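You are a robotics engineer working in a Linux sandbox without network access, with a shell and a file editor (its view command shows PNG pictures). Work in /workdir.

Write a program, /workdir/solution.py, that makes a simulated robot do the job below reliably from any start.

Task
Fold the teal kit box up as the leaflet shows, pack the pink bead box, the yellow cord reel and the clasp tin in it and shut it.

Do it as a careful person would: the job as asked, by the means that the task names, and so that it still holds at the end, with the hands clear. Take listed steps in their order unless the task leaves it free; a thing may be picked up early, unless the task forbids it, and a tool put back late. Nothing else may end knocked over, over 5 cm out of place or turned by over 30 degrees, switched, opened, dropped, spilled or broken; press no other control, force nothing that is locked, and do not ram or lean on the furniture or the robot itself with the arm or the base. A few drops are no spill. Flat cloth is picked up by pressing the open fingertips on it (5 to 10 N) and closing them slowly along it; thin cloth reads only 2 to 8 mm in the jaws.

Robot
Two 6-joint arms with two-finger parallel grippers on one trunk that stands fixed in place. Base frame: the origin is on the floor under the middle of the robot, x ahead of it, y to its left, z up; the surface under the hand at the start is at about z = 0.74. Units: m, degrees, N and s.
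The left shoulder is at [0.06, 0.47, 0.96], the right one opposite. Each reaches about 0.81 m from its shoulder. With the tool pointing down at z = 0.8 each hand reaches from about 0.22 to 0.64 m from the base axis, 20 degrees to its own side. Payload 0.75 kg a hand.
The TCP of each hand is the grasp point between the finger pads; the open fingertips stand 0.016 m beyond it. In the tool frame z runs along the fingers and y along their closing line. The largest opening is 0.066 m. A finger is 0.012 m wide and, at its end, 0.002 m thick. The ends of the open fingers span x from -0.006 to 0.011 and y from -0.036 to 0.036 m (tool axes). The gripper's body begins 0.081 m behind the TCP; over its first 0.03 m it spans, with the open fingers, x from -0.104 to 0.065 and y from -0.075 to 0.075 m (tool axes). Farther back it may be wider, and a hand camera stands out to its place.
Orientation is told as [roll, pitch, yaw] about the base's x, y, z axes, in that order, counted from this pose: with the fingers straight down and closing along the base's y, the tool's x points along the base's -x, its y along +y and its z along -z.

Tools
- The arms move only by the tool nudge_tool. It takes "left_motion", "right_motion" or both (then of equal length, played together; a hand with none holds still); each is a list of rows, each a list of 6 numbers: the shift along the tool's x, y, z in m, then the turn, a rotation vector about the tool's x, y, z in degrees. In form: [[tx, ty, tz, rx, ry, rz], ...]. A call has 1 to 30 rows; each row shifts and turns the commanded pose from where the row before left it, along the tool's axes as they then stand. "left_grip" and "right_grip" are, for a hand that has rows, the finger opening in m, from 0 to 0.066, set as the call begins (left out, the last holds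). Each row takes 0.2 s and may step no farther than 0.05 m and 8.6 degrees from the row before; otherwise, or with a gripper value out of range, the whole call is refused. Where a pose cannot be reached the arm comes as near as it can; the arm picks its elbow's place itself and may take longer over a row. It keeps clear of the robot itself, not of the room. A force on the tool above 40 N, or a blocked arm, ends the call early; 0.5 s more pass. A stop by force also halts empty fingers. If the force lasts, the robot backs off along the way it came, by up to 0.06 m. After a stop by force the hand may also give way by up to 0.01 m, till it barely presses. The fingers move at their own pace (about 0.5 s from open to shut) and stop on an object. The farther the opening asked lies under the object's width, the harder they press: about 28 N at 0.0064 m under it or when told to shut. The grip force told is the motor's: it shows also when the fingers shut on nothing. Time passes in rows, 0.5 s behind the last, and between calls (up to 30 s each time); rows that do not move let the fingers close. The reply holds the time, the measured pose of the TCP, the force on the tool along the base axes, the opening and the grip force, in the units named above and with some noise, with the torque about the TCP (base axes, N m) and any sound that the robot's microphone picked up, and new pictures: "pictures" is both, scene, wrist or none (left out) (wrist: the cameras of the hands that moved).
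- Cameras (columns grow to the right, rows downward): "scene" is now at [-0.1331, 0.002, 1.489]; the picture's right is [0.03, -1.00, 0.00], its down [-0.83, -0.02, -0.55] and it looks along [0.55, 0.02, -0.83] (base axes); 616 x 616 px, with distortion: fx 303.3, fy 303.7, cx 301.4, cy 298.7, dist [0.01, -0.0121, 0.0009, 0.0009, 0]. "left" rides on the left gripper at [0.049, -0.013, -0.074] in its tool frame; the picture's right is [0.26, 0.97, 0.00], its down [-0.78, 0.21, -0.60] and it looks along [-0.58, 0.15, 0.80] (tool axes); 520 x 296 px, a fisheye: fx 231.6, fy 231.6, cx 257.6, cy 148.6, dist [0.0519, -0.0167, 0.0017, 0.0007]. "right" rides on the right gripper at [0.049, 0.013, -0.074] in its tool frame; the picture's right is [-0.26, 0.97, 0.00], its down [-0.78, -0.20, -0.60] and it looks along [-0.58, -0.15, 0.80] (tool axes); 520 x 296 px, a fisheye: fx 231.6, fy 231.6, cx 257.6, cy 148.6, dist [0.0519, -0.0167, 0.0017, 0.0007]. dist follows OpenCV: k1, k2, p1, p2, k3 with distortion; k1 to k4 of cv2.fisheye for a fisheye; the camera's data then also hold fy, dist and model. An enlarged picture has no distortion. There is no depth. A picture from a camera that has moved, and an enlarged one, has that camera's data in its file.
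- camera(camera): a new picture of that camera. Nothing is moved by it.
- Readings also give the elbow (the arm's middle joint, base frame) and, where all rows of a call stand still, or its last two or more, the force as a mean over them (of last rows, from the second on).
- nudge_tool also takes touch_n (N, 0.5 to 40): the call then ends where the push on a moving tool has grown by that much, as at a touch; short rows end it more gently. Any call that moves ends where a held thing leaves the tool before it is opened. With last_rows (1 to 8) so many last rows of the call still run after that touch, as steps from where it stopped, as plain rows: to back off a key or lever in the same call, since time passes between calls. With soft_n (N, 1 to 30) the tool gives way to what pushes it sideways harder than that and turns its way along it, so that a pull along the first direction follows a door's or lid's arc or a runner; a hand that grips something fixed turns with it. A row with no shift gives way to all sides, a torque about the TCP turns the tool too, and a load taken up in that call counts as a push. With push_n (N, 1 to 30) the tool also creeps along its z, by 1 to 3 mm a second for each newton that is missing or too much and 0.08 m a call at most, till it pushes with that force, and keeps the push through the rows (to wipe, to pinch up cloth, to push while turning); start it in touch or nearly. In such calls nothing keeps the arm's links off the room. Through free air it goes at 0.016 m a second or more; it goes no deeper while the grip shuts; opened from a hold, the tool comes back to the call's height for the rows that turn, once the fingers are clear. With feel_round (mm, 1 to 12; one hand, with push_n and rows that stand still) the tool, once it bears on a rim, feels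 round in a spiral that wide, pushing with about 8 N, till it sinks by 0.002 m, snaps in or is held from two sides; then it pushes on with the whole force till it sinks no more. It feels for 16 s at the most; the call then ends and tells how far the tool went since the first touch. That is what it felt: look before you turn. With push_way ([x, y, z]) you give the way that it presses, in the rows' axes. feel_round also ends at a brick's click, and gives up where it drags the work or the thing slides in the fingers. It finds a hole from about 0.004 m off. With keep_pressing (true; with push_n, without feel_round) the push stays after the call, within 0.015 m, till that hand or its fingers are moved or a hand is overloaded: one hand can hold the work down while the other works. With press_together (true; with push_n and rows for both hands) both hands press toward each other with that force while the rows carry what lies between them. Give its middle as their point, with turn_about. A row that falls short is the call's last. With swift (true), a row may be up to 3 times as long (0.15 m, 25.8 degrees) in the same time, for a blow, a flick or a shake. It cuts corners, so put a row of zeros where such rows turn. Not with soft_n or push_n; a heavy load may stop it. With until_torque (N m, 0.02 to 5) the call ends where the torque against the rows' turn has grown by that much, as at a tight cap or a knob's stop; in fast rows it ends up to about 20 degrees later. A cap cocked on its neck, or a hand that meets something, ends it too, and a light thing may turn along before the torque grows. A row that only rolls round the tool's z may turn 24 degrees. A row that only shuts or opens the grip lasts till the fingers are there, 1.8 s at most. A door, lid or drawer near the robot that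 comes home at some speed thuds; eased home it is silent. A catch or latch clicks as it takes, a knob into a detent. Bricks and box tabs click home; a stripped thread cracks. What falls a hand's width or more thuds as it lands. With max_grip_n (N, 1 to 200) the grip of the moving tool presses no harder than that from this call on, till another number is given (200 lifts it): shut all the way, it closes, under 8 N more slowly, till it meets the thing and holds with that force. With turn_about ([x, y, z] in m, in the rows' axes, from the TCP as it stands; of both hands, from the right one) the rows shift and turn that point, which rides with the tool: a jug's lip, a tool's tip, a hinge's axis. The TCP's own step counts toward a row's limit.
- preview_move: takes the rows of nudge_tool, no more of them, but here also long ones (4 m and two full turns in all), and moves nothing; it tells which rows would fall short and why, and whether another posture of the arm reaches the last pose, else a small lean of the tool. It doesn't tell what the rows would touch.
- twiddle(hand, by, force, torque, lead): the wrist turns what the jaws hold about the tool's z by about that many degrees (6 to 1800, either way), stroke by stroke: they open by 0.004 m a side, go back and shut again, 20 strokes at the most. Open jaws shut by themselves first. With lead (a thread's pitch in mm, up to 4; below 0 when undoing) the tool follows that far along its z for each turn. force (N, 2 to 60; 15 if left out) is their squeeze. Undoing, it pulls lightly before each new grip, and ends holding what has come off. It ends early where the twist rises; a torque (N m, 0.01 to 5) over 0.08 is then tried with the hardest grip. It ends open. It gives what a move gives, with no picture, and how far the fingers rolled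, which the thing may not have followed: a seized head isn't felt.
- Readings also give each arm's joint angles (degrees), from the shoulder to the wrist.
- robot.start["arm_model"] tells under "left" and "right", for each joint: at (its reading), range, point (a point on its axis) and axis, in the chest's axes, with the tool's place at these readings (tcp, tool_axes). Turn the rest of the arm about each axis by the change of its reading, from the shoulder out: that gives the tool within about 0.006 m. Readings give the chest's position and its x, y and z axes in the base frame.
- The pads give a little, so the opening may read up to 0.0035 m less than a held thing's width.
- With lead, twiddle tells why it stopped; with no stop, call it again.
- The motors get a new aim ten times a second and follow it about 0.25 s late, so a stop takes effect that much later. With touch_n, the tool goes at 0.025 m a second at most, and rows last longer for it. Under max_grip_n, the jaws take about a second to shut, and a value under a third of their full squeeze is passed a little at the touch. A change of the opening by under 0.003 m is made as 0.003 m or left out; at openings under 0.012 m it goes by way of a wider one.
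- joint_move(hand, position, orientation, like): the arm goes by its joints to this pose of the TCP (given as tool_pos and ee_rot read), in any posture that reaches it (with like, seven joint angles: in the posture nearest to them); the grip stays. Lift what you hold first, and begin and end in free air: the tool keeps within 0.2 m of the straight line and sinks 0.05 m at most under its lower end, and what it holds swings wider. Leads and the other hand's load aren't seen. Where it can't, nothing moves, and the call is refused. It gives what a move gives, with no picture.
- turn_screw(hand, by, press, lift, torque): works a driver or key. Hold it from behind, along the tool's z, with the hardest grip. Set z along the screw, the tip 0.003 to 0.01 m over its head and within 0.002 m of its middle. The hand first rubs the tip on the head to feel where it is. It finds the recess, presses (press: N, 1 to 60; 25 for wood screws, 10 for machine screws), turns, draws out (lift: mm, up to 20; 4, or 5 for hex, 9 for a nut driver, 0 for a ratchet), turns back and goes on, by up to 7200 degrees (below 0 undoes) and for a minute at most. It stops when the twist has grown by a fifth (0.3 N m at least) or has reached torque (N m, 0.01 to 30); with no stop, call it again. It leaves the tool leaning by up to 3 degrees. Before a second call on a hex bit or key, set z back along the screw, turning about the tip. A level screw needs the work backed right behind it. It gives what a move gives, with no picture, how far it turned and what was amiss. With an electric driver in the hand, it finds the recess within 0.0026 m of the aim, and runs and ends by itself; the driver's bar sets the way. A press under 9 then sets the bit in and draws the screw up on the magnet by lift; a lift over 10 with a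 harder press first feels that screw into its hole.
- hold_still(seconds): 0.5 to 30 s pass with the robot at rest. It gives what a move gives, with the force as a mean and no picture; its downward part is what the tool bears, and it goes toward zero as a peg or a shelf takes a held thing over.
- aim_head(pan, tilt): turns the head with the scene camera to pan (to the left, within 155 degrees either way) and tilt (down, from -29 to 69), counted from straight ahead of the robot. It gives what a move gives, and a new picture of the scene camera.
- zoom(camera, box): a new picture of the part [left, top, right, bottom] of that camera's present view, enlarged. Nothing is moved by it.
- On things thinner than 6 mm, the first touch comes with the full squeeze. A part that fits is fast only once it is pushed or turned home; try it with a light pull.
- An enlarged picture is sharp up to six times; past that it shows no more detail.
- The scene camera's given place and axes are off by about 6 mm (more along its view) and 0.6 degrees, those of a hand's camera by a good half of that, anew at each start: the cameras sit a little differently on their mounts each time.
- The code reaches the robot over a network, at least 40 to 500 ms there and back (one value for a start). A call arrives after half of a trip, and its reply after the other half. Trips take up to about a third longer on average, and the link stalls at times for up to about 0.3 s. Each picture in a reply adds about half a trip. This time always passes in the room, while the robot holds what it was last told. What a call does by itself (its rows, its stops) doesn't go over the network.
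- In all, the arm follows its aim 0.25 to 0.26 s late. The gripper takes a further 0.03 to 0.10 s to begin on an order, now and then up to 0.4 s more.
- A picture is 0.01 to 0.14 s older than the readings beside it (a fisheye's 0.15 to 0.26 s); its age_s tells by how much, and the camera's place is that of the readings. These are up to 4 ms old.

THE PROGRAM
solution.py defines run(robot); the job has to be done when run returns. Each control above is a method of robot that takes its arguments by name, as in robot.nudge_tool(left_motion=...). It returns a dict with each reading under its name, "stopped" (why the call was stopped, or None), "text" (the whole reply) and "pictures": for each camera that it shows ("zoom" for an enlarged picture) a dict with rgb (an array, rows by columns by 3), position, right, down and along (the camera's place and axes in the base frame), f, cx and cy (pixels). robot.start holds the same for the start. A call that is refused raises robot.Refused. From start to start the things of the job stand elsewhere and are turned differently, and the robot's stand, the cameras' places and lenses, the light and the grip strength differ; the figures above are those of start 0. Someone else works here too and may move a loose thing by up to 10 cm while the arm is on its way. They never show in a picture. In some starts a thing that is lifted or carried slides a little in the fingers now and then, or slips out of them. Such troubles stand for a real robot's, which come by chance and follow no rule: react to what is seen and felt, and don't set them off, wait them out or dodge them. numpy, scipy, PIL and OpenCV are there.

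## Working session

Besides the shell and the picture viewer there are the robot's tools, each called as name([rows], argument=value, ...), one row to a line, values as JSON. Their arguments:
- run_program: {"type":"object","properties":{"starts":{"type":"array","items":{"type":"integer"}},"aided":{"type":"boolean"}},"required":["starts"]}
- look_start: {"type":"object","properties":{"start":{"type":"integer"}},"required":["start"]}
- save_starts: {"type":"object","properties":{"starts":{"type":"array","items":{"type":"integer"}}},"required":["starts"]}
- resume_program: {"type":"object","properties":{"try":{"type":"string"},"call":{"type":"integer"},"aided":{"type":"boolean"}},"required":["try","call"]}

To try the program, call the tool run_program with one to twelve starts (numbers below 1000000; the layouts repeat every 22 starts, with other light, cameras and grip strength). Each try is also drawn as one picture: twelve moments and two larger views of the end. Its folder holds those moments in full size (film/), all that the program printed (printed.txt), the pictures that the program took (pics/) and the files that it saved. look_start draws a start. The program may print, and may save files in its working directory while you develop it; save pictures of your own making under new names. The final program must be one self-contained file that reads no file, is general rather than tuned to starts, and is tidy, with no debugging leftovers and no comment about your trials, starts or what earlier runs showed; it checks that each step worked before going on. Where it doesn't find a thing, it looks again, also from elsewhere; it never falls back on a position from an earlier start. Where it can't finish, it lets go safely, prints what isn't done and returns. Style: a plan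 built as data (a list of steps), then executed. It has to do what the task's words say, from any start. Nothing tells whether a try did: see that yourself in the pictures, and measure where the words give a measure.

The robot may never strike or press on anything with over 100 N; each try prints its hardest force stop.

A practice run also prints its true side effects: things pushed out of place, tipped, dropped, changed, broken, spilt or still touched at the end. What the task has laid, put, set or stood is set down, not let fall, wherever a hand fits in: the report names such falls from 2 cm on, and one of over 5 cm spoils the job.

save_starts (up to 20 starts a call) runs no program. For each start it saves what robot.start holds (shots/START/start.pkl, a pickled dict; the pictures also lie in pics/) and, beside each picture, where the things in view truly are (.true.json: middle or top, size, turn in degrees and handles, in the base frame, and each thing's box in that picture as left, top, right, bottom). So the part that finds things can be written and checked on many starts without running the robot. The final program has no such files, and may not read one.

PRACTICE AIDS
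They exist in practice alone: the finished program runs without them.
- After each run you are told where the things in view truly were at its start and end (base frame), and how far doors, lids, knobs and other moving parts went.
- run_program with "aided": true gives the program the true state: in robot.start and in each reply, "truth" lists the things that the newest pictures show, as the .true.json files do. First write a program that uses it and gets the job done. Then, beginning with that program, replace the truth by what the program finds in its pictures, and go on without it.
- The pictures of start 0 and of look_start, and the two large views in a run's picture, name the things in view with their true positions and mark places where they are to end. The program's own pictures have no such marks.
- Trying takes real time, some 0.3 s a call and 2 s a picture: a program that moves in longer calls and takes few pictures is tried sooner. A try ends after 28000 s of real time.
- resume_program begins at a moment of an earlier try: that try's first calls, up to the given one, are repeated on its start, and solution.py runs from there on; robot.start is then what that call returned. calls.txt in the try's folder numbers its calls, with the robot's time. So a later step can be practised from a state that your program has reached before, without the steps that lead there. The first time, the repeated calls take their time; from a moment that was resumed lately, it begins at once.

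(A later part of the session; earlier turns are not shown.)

```bash
cd /workdir; cat dev2/dbg.py; cat dev3/build.py; cat dev/l; cat dev/m.py; ls runs | tail -20; cat solution.py | tail -70
```

```text
import pickle,glob,os,numpy as np
from core import *
np.set_printoptions(precision=1,suppress=True,linewidth=200)
def log(*a):
    with open('log.txt','a') as f: print(*a,file=f)
SKIP=('t:','left_','right_','chest','head','left joints','right joints','stops so far','hardest')
HIDE=[]
def angles(r):
    return ' '.join(''.join(w[0] for w in t['name'].split()[3:])+'=%g'%t['now'] for t in sorted(r.get('truth',[]),key=lambda t:t['name']) if 'now' in t and abs(t['now'])>2.5 and t['name'].startswith('teal') and not any(k in t['name'] for k in HIDE))
class DRig(Rig):
    """records state after every call so that a resumed try finds it again"""
    def __init__(s,robot):
        s.hist=[]; s.state={}; s.n0=0; s.seen=set(); super().__init__(robot)
        if robot.start['t']>0:
            for f in sorted(glob.glob('/workdir/runs/*/st.pkl'))[::-1]:
                H=pickle.load(open(f,'rb')); m=[i for i,e in enumerate(H) if e['t']<=robot.start['t']+1e-6]
                if m and robot.start['t']-H[m[-1]]['t']<4 and np.allclose(H[m[-1]]['p'],robot.start['left_tool_pos']+robot.start['right_tool_pos'],atol=1.5e-3):
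                    s.hist=H[:m[-1]+1]; s.arms,s.state=pickle.loads(s.hist[-1]['s']); s.take(robot.start); log('resumed',f); break
            else: log('NO RESUME STATE')
        else:
            cal=pickle.load(open('/workdir/tmp/c8.pkl','rb'))
            for h,a in s.arms.items(): a.cal=cal[h]
            s.arms['right'].tipfix=np.array([.3,.8,-1]); s.arms['left'].tipfix=np.array([1.2,2,1])
        s.L,s.R=s.arms['left'],s.arms['right']
    def take(s,r):
        for l in r['text'].split('\n'):
            if l.strip() not in('','taken') and not l.startswith(SKIP) and 'so far' not in l and not l.startswith('picture'): log('    >',l[:220])
        return super().take(r)
    def rec(s):
        s.hist.append({'t':s.reply['t'],'p':s.reply['left_tool_pos']+s.reply['right_tool_pos'],'s':pickle.dumps((s.arms,s.state))}); pickle.dump(s.hist,open('st.pkl','wb'))
    def send(s,*a,**k):
        r=super().send(*a,**k); s.rec(); return r
    def travel(s,*a,**k):
        super().travel(*a,**k); s.rec()
    def n(s): return '#%d'%s.robot._n
PIV={'':(0,0),' right side':(-86.6,0),' left side':(86.6,0),' front wall':(0,86.6),' back wall':(0,-86.6)}
class TBox:
    def __init__(s,rig): s.rig=rig; s.ang={}; s.update()
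    def update(s,r=None,quiet=False):
        r=r or s.rig.robot.camera(camera='scene'); T={t['name'][12:]:t for t in r['truth'] if t['name'].startswith('teal kit box')}; s.T=T; s.truth=r['truth']
        s.ang.update({''.join(w[0] for w in n.split()):t['now'] for n,t in T.items() if 'now' in t})
        P=dict(PIV)
        if abs(T.get(' back wall',{}).get('now',9))<3:
            P[' lid']=(0,-139.8)
            if abs(T.get(' lid',{}).get('now',9))<3: P[' lid flap']=(0,-303)
        k=[n for n in P if n in T]; X=np.array([P[n] for n in k]); Y=np.array([T[n].get('pivot',T[n]['centre'])[:2] for n in k])*1000
        if len(k)<2: log('no truth',angles(r)); return
        x=X-X.mean(0); y=Y-Y.mean(0); s.yaw=atan((x[:,0]*y[:,1]-x[:,1]*y[:,0]).sum(),(x*y).sum()); s.R=rz(s.yaw); s.c=np.r_[Y.mean(0)-s.R[:2,:2]@X.mean(0),TABLE]
        if not quiet: log('box',s.rig.n(),s.c[:2],round(s.yaw,1),len(k),angles(r))
    def at(s,X,Y,Z): return s.c+s.R@[X,Y,Z]
    def way(s,X,Y,Z=0): return s.R@unit([X,Y,Z])
    def of(s,p): return (p-s.c)@s.R
def zoom(g,p,half=50):
    c=g.robot.camera(camera='scene')['pictures']['scene']; d=np.array(p)/1000-c['position']; u=c['cx']+c['f']*(d@c['right'])/(d@c['along']); v=c['cy']+c['f']*(d@c['down'])/(d@c['along'])
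    return g.robot.zoom(camera='scene',box=[int(u-half),int(v-half),int(u+half),int(v+half)])
import glob
def text(): return '\n\n'.join(open(f).read() for f in sorted(glob.glob('/workdir/dev3/p[0-9]_*.py')))
open('/workdir/dev3/whole.py','w').write(text())
#!/bin/bash
cat $(ls -d /workdir/runs/${1}* | tail -1)/log.txt
#!/usr/bin/env python3
# montage of the newest run: m.py [pattern] [cols] [scale] [first] [count]
import sys,glob,cv2,numpy as np,os
d=os.environ.get('RUN') or sorted(glob.glob('/workdir/runs/*'))[-1]
if not os.path.isdir(d): d=glob.glob('/workdir/runs/%s*'%d)[0]
pat=sys.argv[1] if len(sys.argv)>1 else 'zoom'
cols=int(sys.argv[2]) if len(sys.argv)>2 else 3
sc=float(sys.argv[3]) if len(sys.argv)>3 else 0.7
f=sorted(sum([glob.glob(d+'/pics/*%s*.png'%p) for p in pat.split(',')],[]))
if len(sys.argv)>4: f=f[int(sys.argv[4]):]
if len(sys.argv)>5: f=f[:int(sys.argv[5])]
ims=[]
for p in f:
    im=cv2.imread(p); im=cv2.resize(im,None,fx=sc,fy=sc,interpolation=cv2.INTER_AREA); cv2.putText(im,os.path.basename(p)[:-4],(4,16),0,.5,(0,255,255),1); ims.append(im)
H=max(i.shape[0] for i in ims);W=max(i.shape[1] for i in ims)
ims=[np.pad(i,((0,H-i.shape[0]),(0,W-i.shape[1]),(0,0))) for i in ims]
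while len(ims)%cols: ims.append(ims[0]*0)
cv2.imwrite('/workdir/tmp/a.png',np.vstack([np.hstack(ims[i:i+cols]) for i in range(0,len(ims),cols)])); print(d,len(f))
043_start8
044_start8
045_start8
046_start8
047_start8
048_start8
049_start8
050_start8
051_start8
052_start8
053_start8
054_start8
055_start8
056_start8
057_start8
058_start8
059_start1
059_start19
059_start8
060_start8
import sys,pickle; sys.path.insert(0,'/workdir/dev3')
from whole import *
def run(robot):
    J=Job(robot); D={'start':robot.start,'shots':[],'tips':[]}
    D['scene']=J.survey(); D['box']=J.box.state; D['table']=J.eyes.table()
    for a in(J.left,J.right):
        Q=J.viewpoints(a,16)
        for i,q in enumerate(Q):
            try: J.rig.travel(a,a.pose(q))
            except Exception as e: print(a.name,q.round(),e); continue
            v=J.eyes.wrist(a); D.setdefault('keys',list(robot.camera(camera=a.name))) if i==0 else 0; D['shots'].append((a.name,a.q,v))
            if i==8:
                for w in(66,30,66):
                    J.rig.move(a,[a.pose(a.goal)]*3,grip=w)
                    r=robot.zoom(camera=a.name,box=[160,40,360,160]); D['tips'].append((a.name,r))
        J.park(a)
    pickle.dump(D,open('cal.pkl','wb'))
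```

```bash
cd /workdir; for r in runs/05[0-9]* runs/04[5-9]*; do echo == $r; ls $r | tr '\n' ' '; echo; done; cat shots/8/pics/000_scene.true.json 2>/dev/null | head -c 3000; ls shots/8 shots/8/pics pics | head -30
```

```text
== runs/050_start8
calls.txt film film.png log.txt pics printed.txt solution.py st.pkl 
== runs/051_start8
calls.txt film film.png log.txt pics printed.txt solution.py st.pkl 
== runs/052_start8
calls.txt film film.png log.txt pics printed.txt solution.py st.pkl 
== runs/053_start8
calls.txt film film.png log.txt pics printed.txt solution.py st.pkl 
== runs/054_start8
calls.txt film film.png log.txt pics printed.txt solution.py st.pkl 
== runs/055_start8
calls.txt film film.png log.txt pics printed.txt solution.py st.pkl 
== runs/056_start8
calls.txt film film.png log.txt pics printed.txt solution.py st.pkl 
== runs/057_start8
calls.txt film film.png log.txt pics printed.txt solution.py st.pkl 
== runs/058_start8
calls.txt film film.png log.txt pics printed.txt solution.py st.pkl 
== runs/059_start1
calls.txt film film.png pics printed.txt solution.py 
== runs/059_start19
calls.txt film film.png pics printed.txt solution.py 
== runs/059_start8
calls.txt film film.png pics printed.txt solution.py 
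== runs/045_start8
calls.txt film film.png log.txt pics printed.txt solution.py st.pkl 
== runs/046_start8
calls.txt film film.png log.txt pics printed.txt solution.py st.pkl 
== runs/047_start8
calls.txt film film.png log.txt pics printed.txt solution.py st.pkl 
== runs/048_start8
calls.txt film film.png log.txt pics printed.txt solution.py st.pkl 
== runs/049_start8
calls.txt film film.png log.txt pics printed.txt solution.py st.pkl 
{"time_s": 0.0, "things": [{"name": "teal kit box", "centre": [0.446, 0.062, 0.741], "size": [0.173, 0.173, 0.003], "yaw": 180.0, "tilt": 0, "foot_top_z": [0.74, 0.743], "box": [281, 299, 342, 350]}, {"name": "pink bead box", "centre": [0.488, 0.357, 0.75], "size": [0.07, 0.048, 0.02], "yaw": -105.0, "tilt": 0, "foot_top_z": [0.74, 0.76], "box": [212, 292, 239, 312]}, {"name": "teal kit box inside", "top": [0.446, 0.06, 0.743], "size": [0.146, 0.136], "yaw": 180.0}, {"name": "yellow cord reel", "centre": [0.666, 0.228, 0.75], "size": [0.05, 0.05, 0.019], "yaw": 134.0, "tilt": 0, "foot_top_z": [0.74, 0.759], "box": [267, 262, 281, 275]}, {"name": "clasp tin", "centre": [0.611, -0.292, 0.749], "size": [0.046, 0.046, 0.018], "yaw": 34.0, "tilt": 0, "foot_top_z": [0.74, 0.758]}, {"name": "teal kit box right lid wing", "centre": [0.344, -0.163, 0.741], "handles": [[0.327, -0.175, 0.741]], "moves": "turns", "axis": [0.0, 1.0, 0.0], "pivot": [0.364, -0.16, 0.741], "now": 0.0, "shut_open": [90.0, 0.0], "box": [361, 350, 414, 370]}, {"name": "teal kit box right back ear", "centre": [0.333, -0.051, 0.741], "handles": [[0.338, -0.073, 0.741]], "moves": "turns", "axis": [-1.0, 0.0, 0.0], "pivot": [0.333, -0.021, 0.741], "now": 0.0, "shut_open": [90.0, 0.0], "box": [338, 350, 360, 367]}, {"name": "teal kit box lid", "centre": [0.446, -0.16, 0.741], "moves":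 "turns", "axis": [-1.0, 0.0, 0.0], "pivot": [0.446, -0.078, 0.741], "now": 0.0, "shut_open": [90.0, 0.0], "box": [358, 307, 417, 357]}, {"name": "teal kit box back wall", "centre": [0.446, -0.052, 0.741], "moves": "turns", "axis": [-1.0, 0.0, 0.0], "pivot": [0.446, -0.025, 0.741], "now": -0.0, "shut_open": [90.0, 0.0], "box": [340, 304, 359, 352]}, {"name": "teal kit box right front ear", "centre": [0.333, 0.174, 0.741], "handles": [[0.338, 0.197, 0.741]], "moves": "turns", "axis": [1.0, 0.0, 0.0], "pivot": [0.333, 0.145, 0.741], "now": -0.0, "shut_open": [90.0, 0.0], "box": [260, 341, 282, 358]}, {"name": "teal kit box wall top", "centre": [0.446, 0.205, 0.741], "moves": "turns", "axis": [1.0, 0.0, 0.0], "pivot": [0.446, 0.201, 0.741], "now": -0.0, "shut_open": [90.0, 0.0], "box": [261, 298, 274, 341]}, {"name": "teal kit box inner wall", "centre": [0.446, 0.234, 0.741], "handles": [[0.446, 0.252, 0.741]], "moves": "turns", "axis": [1.0, 0.0, 0.0], "pivot": [0.446, 0.208, 0.741], "now": -0.0, "shut_open": [90.0, 0.0], "box": [245, 297, 273, 341]}, {"name": "teal kit box front wall", "centre": [0.446, 0.175, 0.741], "moves": "turns", "axis": [1.0, 0.0, 0.0], "pivot": [0.446, 0.148, 0.741], "now": -0.0, "shut_open": [90.0, 0.0], "box": [263, 297, 290, 343]}, {"name": "teal kit box lid flap", "centre": [0.446, -0.263, 0.741], "handles": [[0.446, -0.278, 0.741]], "moves": "turns", "axis": [-1.0, 0.0, 0.0], "pivot": [0.446, -0.241, 0.741], "now": 0.0, "shut_open": [90.0, 0.0], "box": [410, 313, 431, 356]}, {"name": "teal kit box right side", "centre": [0.333, 0.062, 0.741], "moves": "turns", "axis": [0.0, 1.0,pics:

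shots/8:
pics
start.pkl

shots/8/pics:
000_left.json
000_left.png
000_left.true.json
000_right.json
000_right.png
000_right.true.json
000_scene.json
000_scene.png
000_scene.true.json
```

```bash
cd /workdir; for r in 041 043 047 049 051 053 054 057 058; do echo "== $r"; cat runs/${r}_*/solution.py | head -30; done
```

```text
== 041
import sys; sys.path.insert(0,'/workdir/dev2')
from prim import *
@guard
def run(robot):
    g=DRig(robot); B=TBox(g); a=g.L
    crease(g,B,a,0,139.5,(0,1),57.7,'iw+wt',upto=13)
    for X,key in((-86.6,"rs"),(86.6,"ls")):
        crease(g,B,a,X,50,(np.sign(X),0),53.2,key,target=160,home=np.array([395,85]))
    park(g,g.L); hold(g,B,g.R,-110); B.update()
    for sx in(1,-1): ear(g,B,g.L,sx,1,side=88); B.update()
    park(g,g.R); hold(g,B,g.L,120,tilt=15); B.update()
    for sx in(1,-1): ear(g,B,g.R,sx,-1,side=86); B.update()
== 043
import sys; sys.path.insert(0,'/workdir/dev2')
from prim import *
@guard
def run(robot):
    g=DRig(robot); B=TBox(g); a=g.L
    for sx in(1,-1): ear(g,B,g.L,sx,1,side=81); B.update()
    park(g,g.R); hold(g,B,g.L,120,tilt=15); B.update()
    for sx in(1,-1): ear(g,B,g.R,sx,-1,side=81); B.update()
    park(g,g.L); hold(g,B,g.R,-45,tilt=25,w=0,away=True); B.update()
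    front(g,B,g.L); park(g,g.L); B.update(); zoom(g,B.at(0,40,30),60)
== 047
import sys; sys.path.insert(0,'/workdir/dev2')
from prim import *
@guard
def run(robot):
    g=DRig(robot); B=TBox(g); a=g.L; HIDE.append('back ear')
    rise(g,g.R); B.update(); brace(g,B,g.R,-1,B.ang['rs']); B.update()
    front1(g,B,g.L); B.update(); front2(g,B,g.L); park(g,g.L); B.update(); zoom(g,B.at(0,40,30),60)
== 049
import sys; sys.path.insert(0,'/workdir/dev2')
from prim import *
@guard
def run(robot):
    g=DRig(robot); B=TBox(g); a=g.L; HIDE.append('back ear')
    front3(g,B,g.L); park(g,g.L); B.update(); zoom(g,B.at(0,40,30),60)
== 051
import sys; sys.path.insert(0,'/workdir/dev2')
from prim import *
@guard
def run(robot):
    g=DRig(robot); B=TBox(g); a=g.R; HIDE.extend(['ear','side','wall top','inner','front'])
    p,R=a.pose(a.goal); g.move(a,[(p,R)]*3,grip=25,force=-8*UP); rise(g,a); B.update()
    home=np.array([390,85.])
    crease(g,B,a,-82,-236,(-1,0),44.4,'rlw',upto=88,target=160,home=home,tilt=-4)
    crease(g,B,a,82,-236,(1,0),44.4,'llw',upto=88,target=160,home=home,tilt=-3)
    crease(g,B,a,0,-303,(0,-1),45,'lf',upto=98,target=172,home=home,tilt=-3)
    park(g,a); B.update(); zoom(g,B.at(0,-200,30),80)
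== 053
import sys; sys.path.insert(0,'/workdir/dev2')
from prim import *
@guard
def run(robot):
    g=DRig(robot); B=TBox(g); a=g.R; HIDE.extend(['ear','side','wall top','inner','front'])
    hold(g,B,g.L,10); B.update(); lid0(g,B,a); park(g,a); B.update(); zoom(g,B.at(0,-100,60),90)
== 054
import sys; sys.path.insert(0,'/workdir/dev2')
from prim import *
@guard
def run(robot):
    g=DRig(robot); B=TBox(g); a=g.R; HIDE.extend(['ear','side','wall top','inner','front'])
    lid1(g,B,a); rise(g,g.L); B.update(); zoom(g,B.at(0,-100,60),90)
    prop(g,B,g.L); lid2(g,B,a); park(g,a); park(g,g.L); B.update(); zoom(g,B.at(0,0,30),70)
== 057
import sys; sys.path.insert(0,'/workdir/dev2')
from prim import *
@guard
def run(robot):
    g=DRig(robot); B=TBox(g); a=g.R; HIDE.extend(['ear','side','wall top','inner','front'])
    p,R=a.pose(a.goal); g.move(a,[(p,R)]*3,grip=25,force=-8*UP); rise(g,a); B.update()
    home=np.array([390,85.])
    crease(g,B,a,-82,-236,(-1,0),44.4,'rlw',upto=60,target=160,home=home,tilt=-4)
    crease(g,B,a,82,-236,(1,0),44.4,'llw',upto=60,target=160,home=home,tilt=-3)
    crease(g,B,a,0,-303,(0,-1),45,'lf',upto=64,target=172,home=home,tilt=-3)
    park(g,a); B.update()
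    hold(g,B,g.L,10); B.update(); lid0(g,B,a,sx=-1); lid1(g,B,a,11,-1.5); rise(g,g.L); B.update(); zoom(g,B.at(0,-100,60),90)
    prop(g,B,g.L); G=under(g,B,a,33,-1); k=dict(pictures='both'); l=-48
    for b,t in((89,20),(89,30),(89,40),(88,50),(88,60),(88,66)):
        G.go((*lidpt(b,t,120),np.interp(t,[20,70],[l,-35]),0),step=8,force=-UP*2*(t>30),**k); G.show('ld%d'%t)
    zoom(g,B.at(0,0,60),80)
== 058
import sys; sys.path.insert(0,'/workdir/dev2')
from prim import *
@guard
def run(robot):
    g=DRig(robot); B=TBox(g); a=g.R; HIDE.extend(['ear','side','wall top','inner','front'])
    home=np.array([390,85.])
    crease(g,B,a,-82,-236,(-1,0),44.4,'rlw',upto=85,target=160,home=home,tilt=-4)
    crease(g,B,a,82,-236,(1,0),44.4,'llw',upto=85,target=160,home=home,tilt=-3)
    park(g,a); B.update(); HIDE.append('wing')
    hold(g,B,g.L,10); B.update(); lid0(g,B,a,sx=-1); lid1(g,B,a,11,-1.5); rise(g,g.L); B.update()
    prop(g,B,g.L); G=under(g,B,a,33,-1); k=dict(pictures='both'); l=-48
    G.go(*[(*lidpt(90,t,r),np.interp(t,[20,70],[l,-35]),0) for t,r in((20,110),(30,90),(40,75),(48,65))],step=8,**k); G.show('ld48')
    tuck(g,B,a,g.L,G,72); park(g,a); park(g,g.L); g.take(robot.hold_still(seconds=20)); B.update()
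    zoom(g,B.at(0,0,60),80)
```

```bash
cd /workdir; dev/l 058 | cut -c1-230 | tail -62
```

```text
resumed /workdir/runs/057_start8/st.pkl
box #2 [392.3  92.1] -1.3 4 fw=89.5 iw=96.3 llw=68.4 ls=89.4 lf=71.8 rbe=86.9 rfe=89.6 rlw=70.6 rs=90.2 wt=82.8
rlw   #13 th0=71 x1=-44 lean 38: th=159 w=14.6 (plan 18.0) f1=-38.0 N=21 S=0 21/2 8/-0 15/-3 10/-5 10/-6 11/-7 10/-7 10/-7 -2/-6 rest=88
      box #22 [396.1  89.6] -0.8
llw   #35 th0=68 x1=-43 lean 38: th=160 w=14.5 (plan 17.5) f1=-40.4 N=21 S=0 21/2 15/1 8/-0 11/-0 9/-0 9/-1 13/-1 8/-1 -1/-1 rest=89
      box #44 [388.8  84.5] -1.5
box #47 [388.9  84.4] -1.6 4 llw=88.8 lf=71.6 rlw=88
hold #53 [-0.  -0.4 -0.5] [ 2.7 -2.7 14.5] [ 40.8  38.   98.1  37.3  33.6 -80.1]
box #54 [389.   84.4] -1.5 5 lf=71.6
--- lid0
{1: np.float64(153.38338378876534), -1: np.float64(33.23578983393164)}
grip #59 [ -82.3 -203.3   27.1] 2.3 [-1.8 -1.8  0.3] lf=71.6
t10 #60 [ -83.3 -199.3   42.8] 2.4 [ 2.   0.9 -6. ] bw=9.6 l=-3.4 lf=71.6
t30 #61 [ -83.2 -179.5   76.3] 2.4 [-1.1 -2.9 -4.8] bw=25.9 lf=71.6
t52 #62 [ -82.4 -145.7  103.6] 2.3 [-2.7 -7.8 -1.5] bw=45.2 lf=71.6
back #63 [ -83.  -184.4   68.5] 2.3 [ 1.9  3.8 -0.5] bw=18.5 l=4.9 lf=71.6
open #64 [ -82.9 -186.6   67.9] 26.3 [-1.7 -3.5  0.9] bw=11.2 lf=71.6
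up #65 [ -83.1 -187.2  116. ] 26.3 [-0.9 -1.8 -1.6] bw=11.2 lf=71.6
--- lid 1
under    #70 f1=[206.1  14.8] f2=[206.1  14.8] v=1.1 a=-47.8 w=0.0 F=[ 1.6 -2.9  1.7] lf=71.6
100      #71 f1=[-22.4 178.3] f2=[-22.4 178.3] v=1.1 a=-48.0 w=0.0 F=[ 3.3 -2.9 -0.3] bw=90.4 l=10.4 lf=71.5
22       #72 f1=[188.9  78.5] f2=[188.9  78.5] v=2.2 a=-48.1 w=0.0 F=[-0.8  0.8  1.1] bw=32.9 lf=71.5
out      #73 f1=[225.2  91.2] f2=[225.2  91.2] v=2.6 a=-48.2 w=0.0 F=[-2.2  3.3 -1.6] bw=32.9 lf=71.5
box #75 [387.5  86.1] -1.4 4 lf=71.5
prop     #81 f1=[-0.8 53.5] f2=[-0.8 53.5] v=1.4 a=-29.4 w=0.0 F=[-2.3 -3.4 15.4] lf=71.5
--- lid 1
under    #85 f1=[186.2  91.5] f2=[186.2  91.5] v=-1.4 a=-47.8 w=0.0 F=[ 1.7 -3.1  1.6] lf=71.5
100      #86 f1=[-21.1 176.3] f2=[-21.1 176.3] v=-0.9 a=-47.9 w=0.0 F=[ 3.6 -3.9  0.3] bw=90.5 l=7.6 lf=71.5
ld48     #87 f1=[-47.1 103. ] f2=[-47.1 103. ] v=0.3 a=-41.1 w=0.0 F=[ 3.5 -2.9  2.9] bw=90.5 l=43.6 lf=71.4
ld66     #89 f1=[-57.4  83.4] f2=[-57.4  83.4] v=-0.2 a=-35.1 w=0.0 F=[ 4.2 -2.2  3.2] bw=90.5 l=63.7 lf=71.3
ready    #90 f1=[ 99.5 109.8] f2=[ 99.5 109.8] v=-0.7 a=-44.7 w=0.0 F=[-1.  -3.1 -2. ] bw=90.5 l=64.2 lf=71.3
f72      #91 f1=[86.  98.6] f2=[86.  98.6] v=1.1 a=-44.6 w=0.0 F=[1.2 2.8 0.7] bw=90.5 l=64.4 lf=72
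    [-0.6  1.1]
f89      #92 f1=[79.6 92.8] f2=[79.6 92.8] v=0.5 a=-44.5 w=0.0 F=[2.7 2.4 1.6] bw=90.4 l=64.7 lf=87.2
    [-0.6  1.1]
f106     #93 f1=[71.7 89.4] f2=[71.7 89.4] v=-0.5 a=-44.8 w=0.0 F=[3.3 2.3 1.9] bw=90.4 l=64.9 lf=103.2
    [-0.6  1.3]
ld71     #95 f1=[74.6 76.3] f2=[74.6 76.3] v=-1.2 a=-44.8 w=0.0 F=[ 0.4 -0.9  1.8] bw=89.7 l=71.9 lf=101
    [-0.3  1.3]
ld75     #97 f1=[76.6 68.7] f2=[76.6 68.7] v=-1.2 a=-44.7 w=0.0 F=[ 1.3 -0.1  2.2] bw=88.2 l=77.7 lf=94.6
    [-0.9  0.5]
ld79     #99 f1=[77.2 64.8] f2=[77.2 64.8] v=-1.2 a=-44.8 w=0.0 F=[ 0.5 -1.9  1.5] bw=88.6 l=80.2 lf=94.8
    [-0.6  0.5]
away     #100 f1=[141.4  97.1] f2=[141.4  97.1] v=-0.6 a=-44.8 w=0.0 F=[-1.2 -2.9 -1.5] bw=88.7 l=80.2 lf=94.8
ld84     #101 f1=[-63.1  61.8] f2=[-63.1  61.8] v=0.1 a=-34.8 w=0.0 F=[ 3.4 -2.4  3.1] bw=87.3 l=88.2 lf=90.5
ld90     #102 f1=[-62.   54.2] f2=[-62.   54.2] v=-1.2 a=-34.2 w=0.0 F=[ 5.  -3.8  7.7] bw=87.9 l=94.4 lf=85.4
ld92     #103 f1=[-63.3  54.2] f2=[-63.3  54.2] v=-1.0 a=-34.4 w=0.0 F=[ 0.8 -0.4 15.1] bw=89.6 l=92.8 lf=87.3
up       #104 f1=[-65.2 113.5] f2=[-65.2 113.5] v=-1.6 a=-34.7 w=0.0 F=[-0.3 -0.2 -2.8] bw=87.6 l=92.9 lf=86.9
box #110 [385.4  85.6] -1.7 5 bw=87.6 l=92.9 lf=86.9
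```

View /workdir/runs/058_start8/film.png

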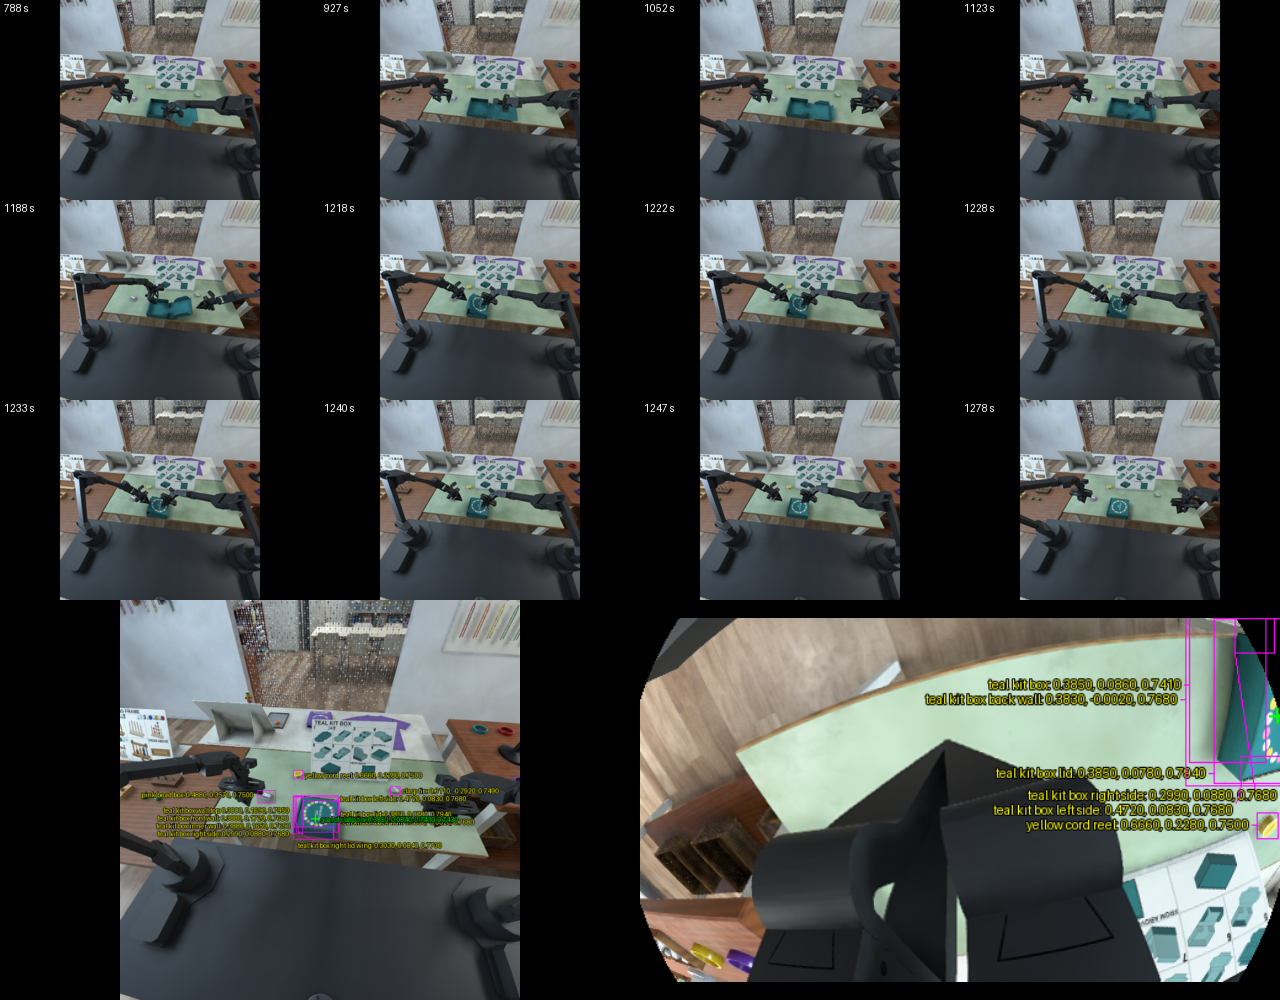

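```bash
cd /workdir; dev/l 041 | cut -c1-200 | head -34; dev/l 043 | cut -c1-220 | sed -n 1,16p; dev/l 047 | cut -c1-220; dev/l 049 | cut -c1-200
```

```text
resumed /workdir/runs/040_start8/st.pkl
box #2 [399.4  85.6] -3.0 5 
iw+wt #7 th0=0 x1=-4 lean 30: th=37 w=59.8 (plan 58.3) f1=-2.1 N=19 S=5 19/0 14/-0 14/-0 -2/-0 rest=6
      box #11 [399.6  85.5] -3.0
iw+wt #16 th0=6 x1=-4 lean 42: th=54 w=57.4 (plan 56.9) f1=-2.1 N=22 S=4 22/0 8/-0 10/-1 -2/-1 rest=17
      box #20 [400.1  84.6] -3.0
rs    #28 th0=0 x1=-8 lean 23: th=28 w=58.0 (plan 57.6) f1=-6.7 N=15 S=6 15/1 15/1 13/1 -2/2 rest=8
      box #32 [398.   86.4] -3.5
rs    #37 th0=8 x1=-8 lean 42: th=53 w=53.0 (plan 54.5) f1=-5.5 N=26 S=8 26/-0 10/-1 10/-3 -2/-3 rest=24
      box #41 [400.8  84.8] -3.3
rs    #46 th0=24 x1=-12 lean 42: th=74 w=48.1 (plan 48.9) f1=-9.4 N=18 S=7 18/0 14/-1 12/-4 -2/-3 rest=37
      box #50 [404.   84.2] -3.3
rs    #61 th0=37 x1=-18 lean 42: th=124 w=10.9 (plan 14.0) f1=-15.3 N=21 S=0 21/-4 10/-4 11/-8 10/-10 9/-11 9/-11 -1/-10 rest=68
      box #68 [404.6  82.6] -3.0
      lean 15 w=50.5 (51.0) th=84 f1=-37.7 N=14 S=0 [1.5 1.7]
      lean 28 w=39.5 (43.5) th=106 f1=-37.5 N=23 S=0 [1.5 1.7]
      lean 38 w=34.2 (38.8) th=118 f1=-37.5 N=19 S=0 [1.7 1.5]
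      lean 38 w=28.2 (31.2) th=124 f1=-37.4 N=21 S=0 [3.8 1. ]
      lean 38 w=21.4 (23.6) th=136 f1=-36.2 N=20 S=0 [4.6 0.4]
      lean 38 w=16.6 (16.0) th=141 f1=-37.8 N=23 S=12 [ 8.1 -1. ]
rs    #79 th0=68 x1=-40 lean 38: th=141 w=16.6 (plan 16.0) f1=-37.8 N=23 S=12 23/-8 8/-11 6/-14 5/-15 5/-15 5/-15 -2/-14 rest=79
      box #86 [409.2  82.8] -3.3
      lean 15 w=50.9 (53.8) th=94 f1=-47.9 N=18 S=0 [2.6 2.8]
      lean 28 w=44.6 (48.6) th=110 f1=-47.7 N=20 S=0 [2.7 2.6]
      lean 38 w=44.3 (47.4) th=116 f1=-48.4 N=18 S=0 [3.3 2. ]
      lean 38 w=35.0 (38.3) th=126 f1=-47.5 N=19 S=0 [4.1 2. ]
      lean 38 w=26.3 (29.2) th=140 f1=-46.7 N=21 S=3 [5.3 1.1]
      lean 38 w=21.8 (20.1) th=144 f1=-48.9 N=19 S=8 [10.1 -0.6]
rs    #97 th0=79 x1=-49 lean 38: th=144 w=21.8 (plan 20.1) f1=-48.9 N=19 S=8 19/-10 10/-11 9/-14 9/-15 9/-15 -1/-13 rest=83
      box #103 [408.4  83.6] -3.0
ls    #111 th0=0 x1=-8 lean 23: th=29 w=60.7 (plan 57.6) f1=-11.1 N=14 S=5 14/-2 18/-2 -2/-2 rest=9
      box #114 [406.4  83.6] -2.3
ls    #120 th0=9 x1=-8 lean 42: th=57 w=55.3 (plan 54.3) f1=-10.1 N=14 S=6 14/-1 14/-2 14/-2 -2/-3 rest=27
      box #124 [392.4  86.4] -0.3
resumed /workdir/runs/042_start8/st.pkl
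box #2 [386.5  88.9] 0.6 6 iw=12.5 ls=80.8 rbe=-3.2 rfe=-3.1 rs=82
--- ear 1 1
t95 #5 u,v,z [69.8 11.6 13.5] 29.6 [-3.   2.5  1.3] iw=12.5 lfe=95.8 ls=81.1 rbe=-3.2 rfe=-3 rs=82 wt=4.6
t120 #7 u,v,z [ 36.1 -14.   37. ] 53.6 [-3.6  2.3  0.5] iw=12.5 lfe=116.9 ls=75.3 rbe=-3.2 rs=82 wt=4.6
w15 #10 u,v,z [ 12.9 -35.2  37.8] 13.4 [-4.   2.5  0.8] iw=12.5 lfe=166.8 ls=81.2 rbe=-3.2 rs=82 wt=4.6
up #14 u,v,z [46.8  9.  99.6] 53.6 [ 0.3 -0.2 -2.7] iw=12.5 lfe=88.1 ls=79.5 rbe=-3.2 rs=82 wt=4.6
box #15 [386.6  88.8] 0.5 6 iw=12.5 lfe=88.1 ls=79.5 rbe=-3.2 rs=82 wt=4.6
--- ear -1 1
t95 #19 u,v,z [68.8 12.1 13.9] 29.5 [-1.7  2.   1.6] iw=12.5 lfe=88.1 ls=79.5 rbe=-3.2 rfe=91.4 rs=83 wt=4.6
t120 #21 u,v,z [ 34.2 -13.6  37.7] 53.6 [-2.   2.7  0.6] iw=12.5 lfe=88.1 ls=79.5 rbe=-3.2 rfe=113.4 rs=78.1 wt=4.6
w15 #24 u,v,z [ 12.1 -34.4  36.3] 13.6 [0.6 1.6 0.4] iw=12.5 lfe=88.1 ls=79.5 rbe=-3.2 rfe=164.4 rs=86.4 wt=4.6
up #28 u,v,z [44.2  7.6 98.8] 54.0 [-0.8 -1.  -4.4] iw=12.5 ls=79.5 rbe=-3.2 rfe=86.6 rs=82.9 wt=4.6
box #29 [386.6  88.8] 0.5 6 iw=12.5 ls=79.5 rbe=-3.2 rfe=86.6 rs=82.9 wt=4.6
hold #36 [ 0.1  1.5 -1.4] [ 4.8 -4.4 15.1] [ 32.4  30.  111.7  24.   33.1 -76.3]
box #37 [384.8  86.8] 0.7 5 iw=12.5 lfe=88 ls=79.5 rbe=-3.2 rfe=86.5 rs=82.9 wt=4.6
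resumed /workdir/runs/046_start8/st.pkl
box #2 [383.9  91. ] 0.7 6 lbe=87.7 lfe=88 ls=80.8 rbe=87.4 rfe=86.4 rs=81.9
box #4 [381.2  87.3] 0.7 6 iw=12.5 lfe=87.9 ls=80.8 rfe=86.4 rs=81.9 wt=4.7
grip 2.0 [ 1.9 -0.1  6.8] iw=12.5 lfe=87.9 ls=80.8 rfe=86.4 rs=89
brace #9 [-90.9 -42.3  36.5] [-5.3 -2.5 11.8] [ 61.8  40.7  85.8  19.8  34.4 132.5] iw=12.5 lfe=87.8 ls=80.8 rfe=86.4 rs=91.9
box #10 [375.7  86.5] 0.7 6 iw=12.5 lfe=87.8 ls=80.8 rfe=86.4 rs=91.9
--- front1 -1
down     #14 f1=[119.1   4. ] f2=[119.1   4. ] v=-0.0 a=-38.0 w=0.0 F=[1.4 1.7 2.1] iw=12.5 lfe=87.8 ls=80.7 rfe=86.4 rs=91.9 wt=4.7
89       #15 f1=[-36.6  82.4] f2=[-36.6  82.4] v=-1.1 a=-37.7 w=0.0 F=[6.3 2.  2. ] fw=90.6 iw=33.1 lfe=92.6 ls=80.7 rfe=92.3 rs=91.1 wt=21.6
back     #16 f1=[76.8 69.2] f2=[76.8 69.2] v=-1.1 a=-38.0 w=0.0 F=[ 0.3 -0.8  1.4] fw=45.9 iw=15.2 lfe=88.1 ls=80.7 rfe=88.6 rs=91.9 wt=8.1
box #17 [378.6  85.3] -0.2 6 fw=45.9 iw=15.2 lfe=88.1 ls=80.7 rfe=88.6 rs=91.9 wt=8.1
--- front2 -1
91       #19 f1=[-7.3 68.4] f2=[15.9 50.3] v=-2.7 a=-38.0 w=29.4 F=[6.3 1.4 2.2] fw=90.6 iw=19.8 lfe=91.7 ls=80.7 rfe=92.3 rs=91.6 wt=14.3
wt45     #20 f1=[-12.4  64.3] f2=[11.3 45.7] v=-3.6 a=-38.1 w=30.2 F=[ 6.7 -0.9  9.5] fw=91 iw=29.1 lfe=94.3 ls=80.7 rfe=104.3 rs=91.3 wt=26
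wt70     #21 f1=[-16.6  58.9] f2=[ 7.9 39.9] v=-3.5 a=-37.8 w=31.0 F=[ 6.5  2.3 14.1] fw=91.3 iw=34.2 lfe=97.4 ls=81 rfe=110.8 rs=91.2 wt=44.8
wt88     #22 f1=[-18.1  55.1] f2=[ 6.6 35.7] v=-4.0 a=-38.0 w=31.4 F=[ 3.6  3.8 16.7] fw=91.1 iw=34.2 lfe=98.4 ls=84.2 rfe=106.6 rs=91.3 wt=59
psi140   #23 f1=[-22.2  52.2] f2=[ 0.3 41.3] v=-5.5 a=-25.9 w=25.0 F=[11.1  6.3 17.6] fw=90.9 iw=38.7 lfe=97.9 ls=85.6 rfe=103.2 rs=91.3 wt=62.8
    > stopped in row 5 (left hand): the held thing left the tool; the commanded pose is now the measured one
psi153   #25 f1=[-21.8  39.1] f2=[ 0.8 33.9] v=-5.8 a=-12.8 w=23.2 F=[ 0.9 -4.5  5.7] fw=90.5 iw=63.2 lfe=93.2 ls=87.9 rfe=92.8 rs=91.3 wt=74.6
    > stopped in row 3 (left hand): the held thing left the tool; the commanded pose is now the measured one
psi167   #27 f1=[-14.5  34.9] f2=[ 0.2 34. ] v=-6.5 a=-3.7 w=14.8 F=[7.7 1.2 4.2] fw=90.1 iw=75.2 lfe=90.8 ls=89.1 rfe=90.7 rs=91 wt=87.1
psi180   #28 f1=[-13.7  34.6] f2=[ 0.8 34.3] v=-6.2 a=-1.4 w=14.5 F=[3.3 2.5 2.5] fw=89.3 iw=71.1 lfe=89.7 ls=89.2 rfe=89.6 rs=90.9 wt=90.7
shut     #29 f1=[-13.6  34.6] f2=[ 0.8 34.3] v=-6.2 a=-1.3 w=14.4 F=[2.9 2.1 2.6] fw=89.1 iw=71.1 lfe=89.6 ls=89.2 rfe=89.6 rs=90.8 wt=90.8
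push     #30 f1=[-13.6  34.4] f2=[ 0.8 34.1] v=-6.6 a=-1.2 w=14.4 F=[ 3.3  2.4 28.7] fw=89.1 iw=71.2 lfe=89.6 ls=89.2 rfe=89.6 rs=90.4 wt=90.8
open     #31 f1=[-16.4  29.2] f2=[ 2.9 29. ] v=-2.9 a=-0.7 w=19.3 F=[-0.8 -1.4 -2.6] fw=88.7 iw=68.1 lfe=89.5 ls=89.2 rfe=89.6 rs=90.8 wt=90.3
up       #32 f1=[-38.  108.6] f2=[ 28.  107.5] v=-1.3 a=-1.0 w=66.0 F=[-0.   0.6 -1.9] fw=52.1 iw=39.6 lfe=87.3 ls=81.3 rfe=87.6 rs=90.3 wt=52.6
box #35 [380.2  84.8] -0.0 6 fw=52.1 iw=39.6 ls=81.3 rfe=87.6 rs=90.3 wt=52.6
resumed /workdir/runs/048_start8/st.pkl
box #2 [380.2  84. ] -0.7 5 fw=91.1 iw=34.2 lbe=87.5 lfe=98.4 ls=84.5 rbe=87.3 rfe=106.2 rs=91.3 wt=59.9
--- front3 -1
psi128   #3 f1=[-28.8  50.8] f2=[ 5.8 36.2] v=-4.7 a=-22.9 w=37.6 F=[ 5.6  4.2 11.8] fw=91 iw=42.6 lfe=98.8 ls=85.6 rfe=104.6 rs=91.4 wt=60.1
psi136   #4 f1=[-32.2  35.6] f2=[ 2.6 31.7] v=-2.9 a=-6.3 w=35.0 F=[4.2 1.7 4.9] fw=90.5 iw=40.2 lfe=93.5 ls=88.8 rfe=92.7 rs=91.4 wt=85
psi142   #5 f1=[-34.4  25. ] f2=[ 4.5 31.7] v=-2.0 a=9.7 w=39.5 F=[2.7 2.1 2.8] fw=90.5 iw=37.7 lfe=92.7 ls=90.3 rfe=90 rs=91.4 wt=96.7
    > stopped in row 4 (left hand): the held thing left the tool; the commanded pose is now the measured one
w30      #7 f1=[-25.8  16.4] f2=[ 4.1 21.6] v=-3.1 a=9.8 w=30.4 F=[-1.3 -2.3  5.7] fw=90.5 iw=55.3 lfe=90.8 ls=90.3 rfe=90.7 rs=91.2 wt=97.8
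w23      #8 f1=[-21.4  16.9] f2=[ 3.6 21.2] v=-3.0 a=9.8 w=25.4 F=[-3.5 -3.2  1.1] fw=90.5 iw=63.1 lfe=91.4 ls=90.2 rfe=91.2 rs=91 wt=95.2
w17      #9 f1=[-16.9  19.1] f2=[ 3.2 22.3] v=-3.0 a=9.2 w=20.4 F=[-2.5 -1.9  1.1] fw=90.5 iw=83.6 lfe=92.3 ls=90.1 rfe=92.5 rs=90.9 wt=80.9
w11      #10 f1=[-13.8  20.1] f2=[ 3.4 22.9] v=-3.4 a=9.2 w=17.4 F=[-2.7 -2.7  1.9] fw=90.5 iw=94.3 lfe=92 ls=90.1 rfe=92.1 rs=90.9 wt=74.4
shut     #11 f1=[-8.3 21. ] f2=[ 2.6 22.8] v=-4.7 a=9.3 w=11.0 F=[ 0.8 -0.9  1.6] fw=90.5 iw=110.1 lfe=90.6 ls=90.1 rfe=90.6 rs=90.8 wt=68.5
unlean   #12 f1=[-7.4 19.7] f2=[ 1.2 19.2] v=-3.5 a=-3.1 w=8.6 F=[-2.5 -3.6  2.5] fw=90 iw=110.7 lfe=89.6 ls=89.9 rfe=89.6 rs=90.6 wt=69.4
    > heard: click, click
push     #13 f1=[-5.5  8.6] f2=[3.9 8.2] v=0.3 a=-2.6 w=9.4 F=[-5.7 -4.5 13.1] fw=89.6 iw=97.3 lfe=89.6 ls=89.7 rfe=89.6 rs=90.5 wt=83.2
open     #14 f1=[-12.6  11. ] f2=[ 8.5 11.2] v=1.5 a=0.6 w=21.1 F=[ 1.8  1.7 -0.3] fw=89.5 iw=96.4 lfe=89.6 ls=89.7 rfe=89.6 rs=90.5 wt=82.8
up       #15 f1=[-35.1  98.5] f2=[30.8 98.9] v=-0.7 a=0.4 w=65.9 F=[-0.8  0.9 -1.5] fw=89.5 iw=96.4 lfe=89.6 ls=89.7 rfe=89.6 rs=90.5 wt=82.8
box #18 [381.4  85.5] 0.3 6 fw=89.5 iw=96.4 ls=89.7 rfe=89.6 rs=90.5 wt=82.8
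```

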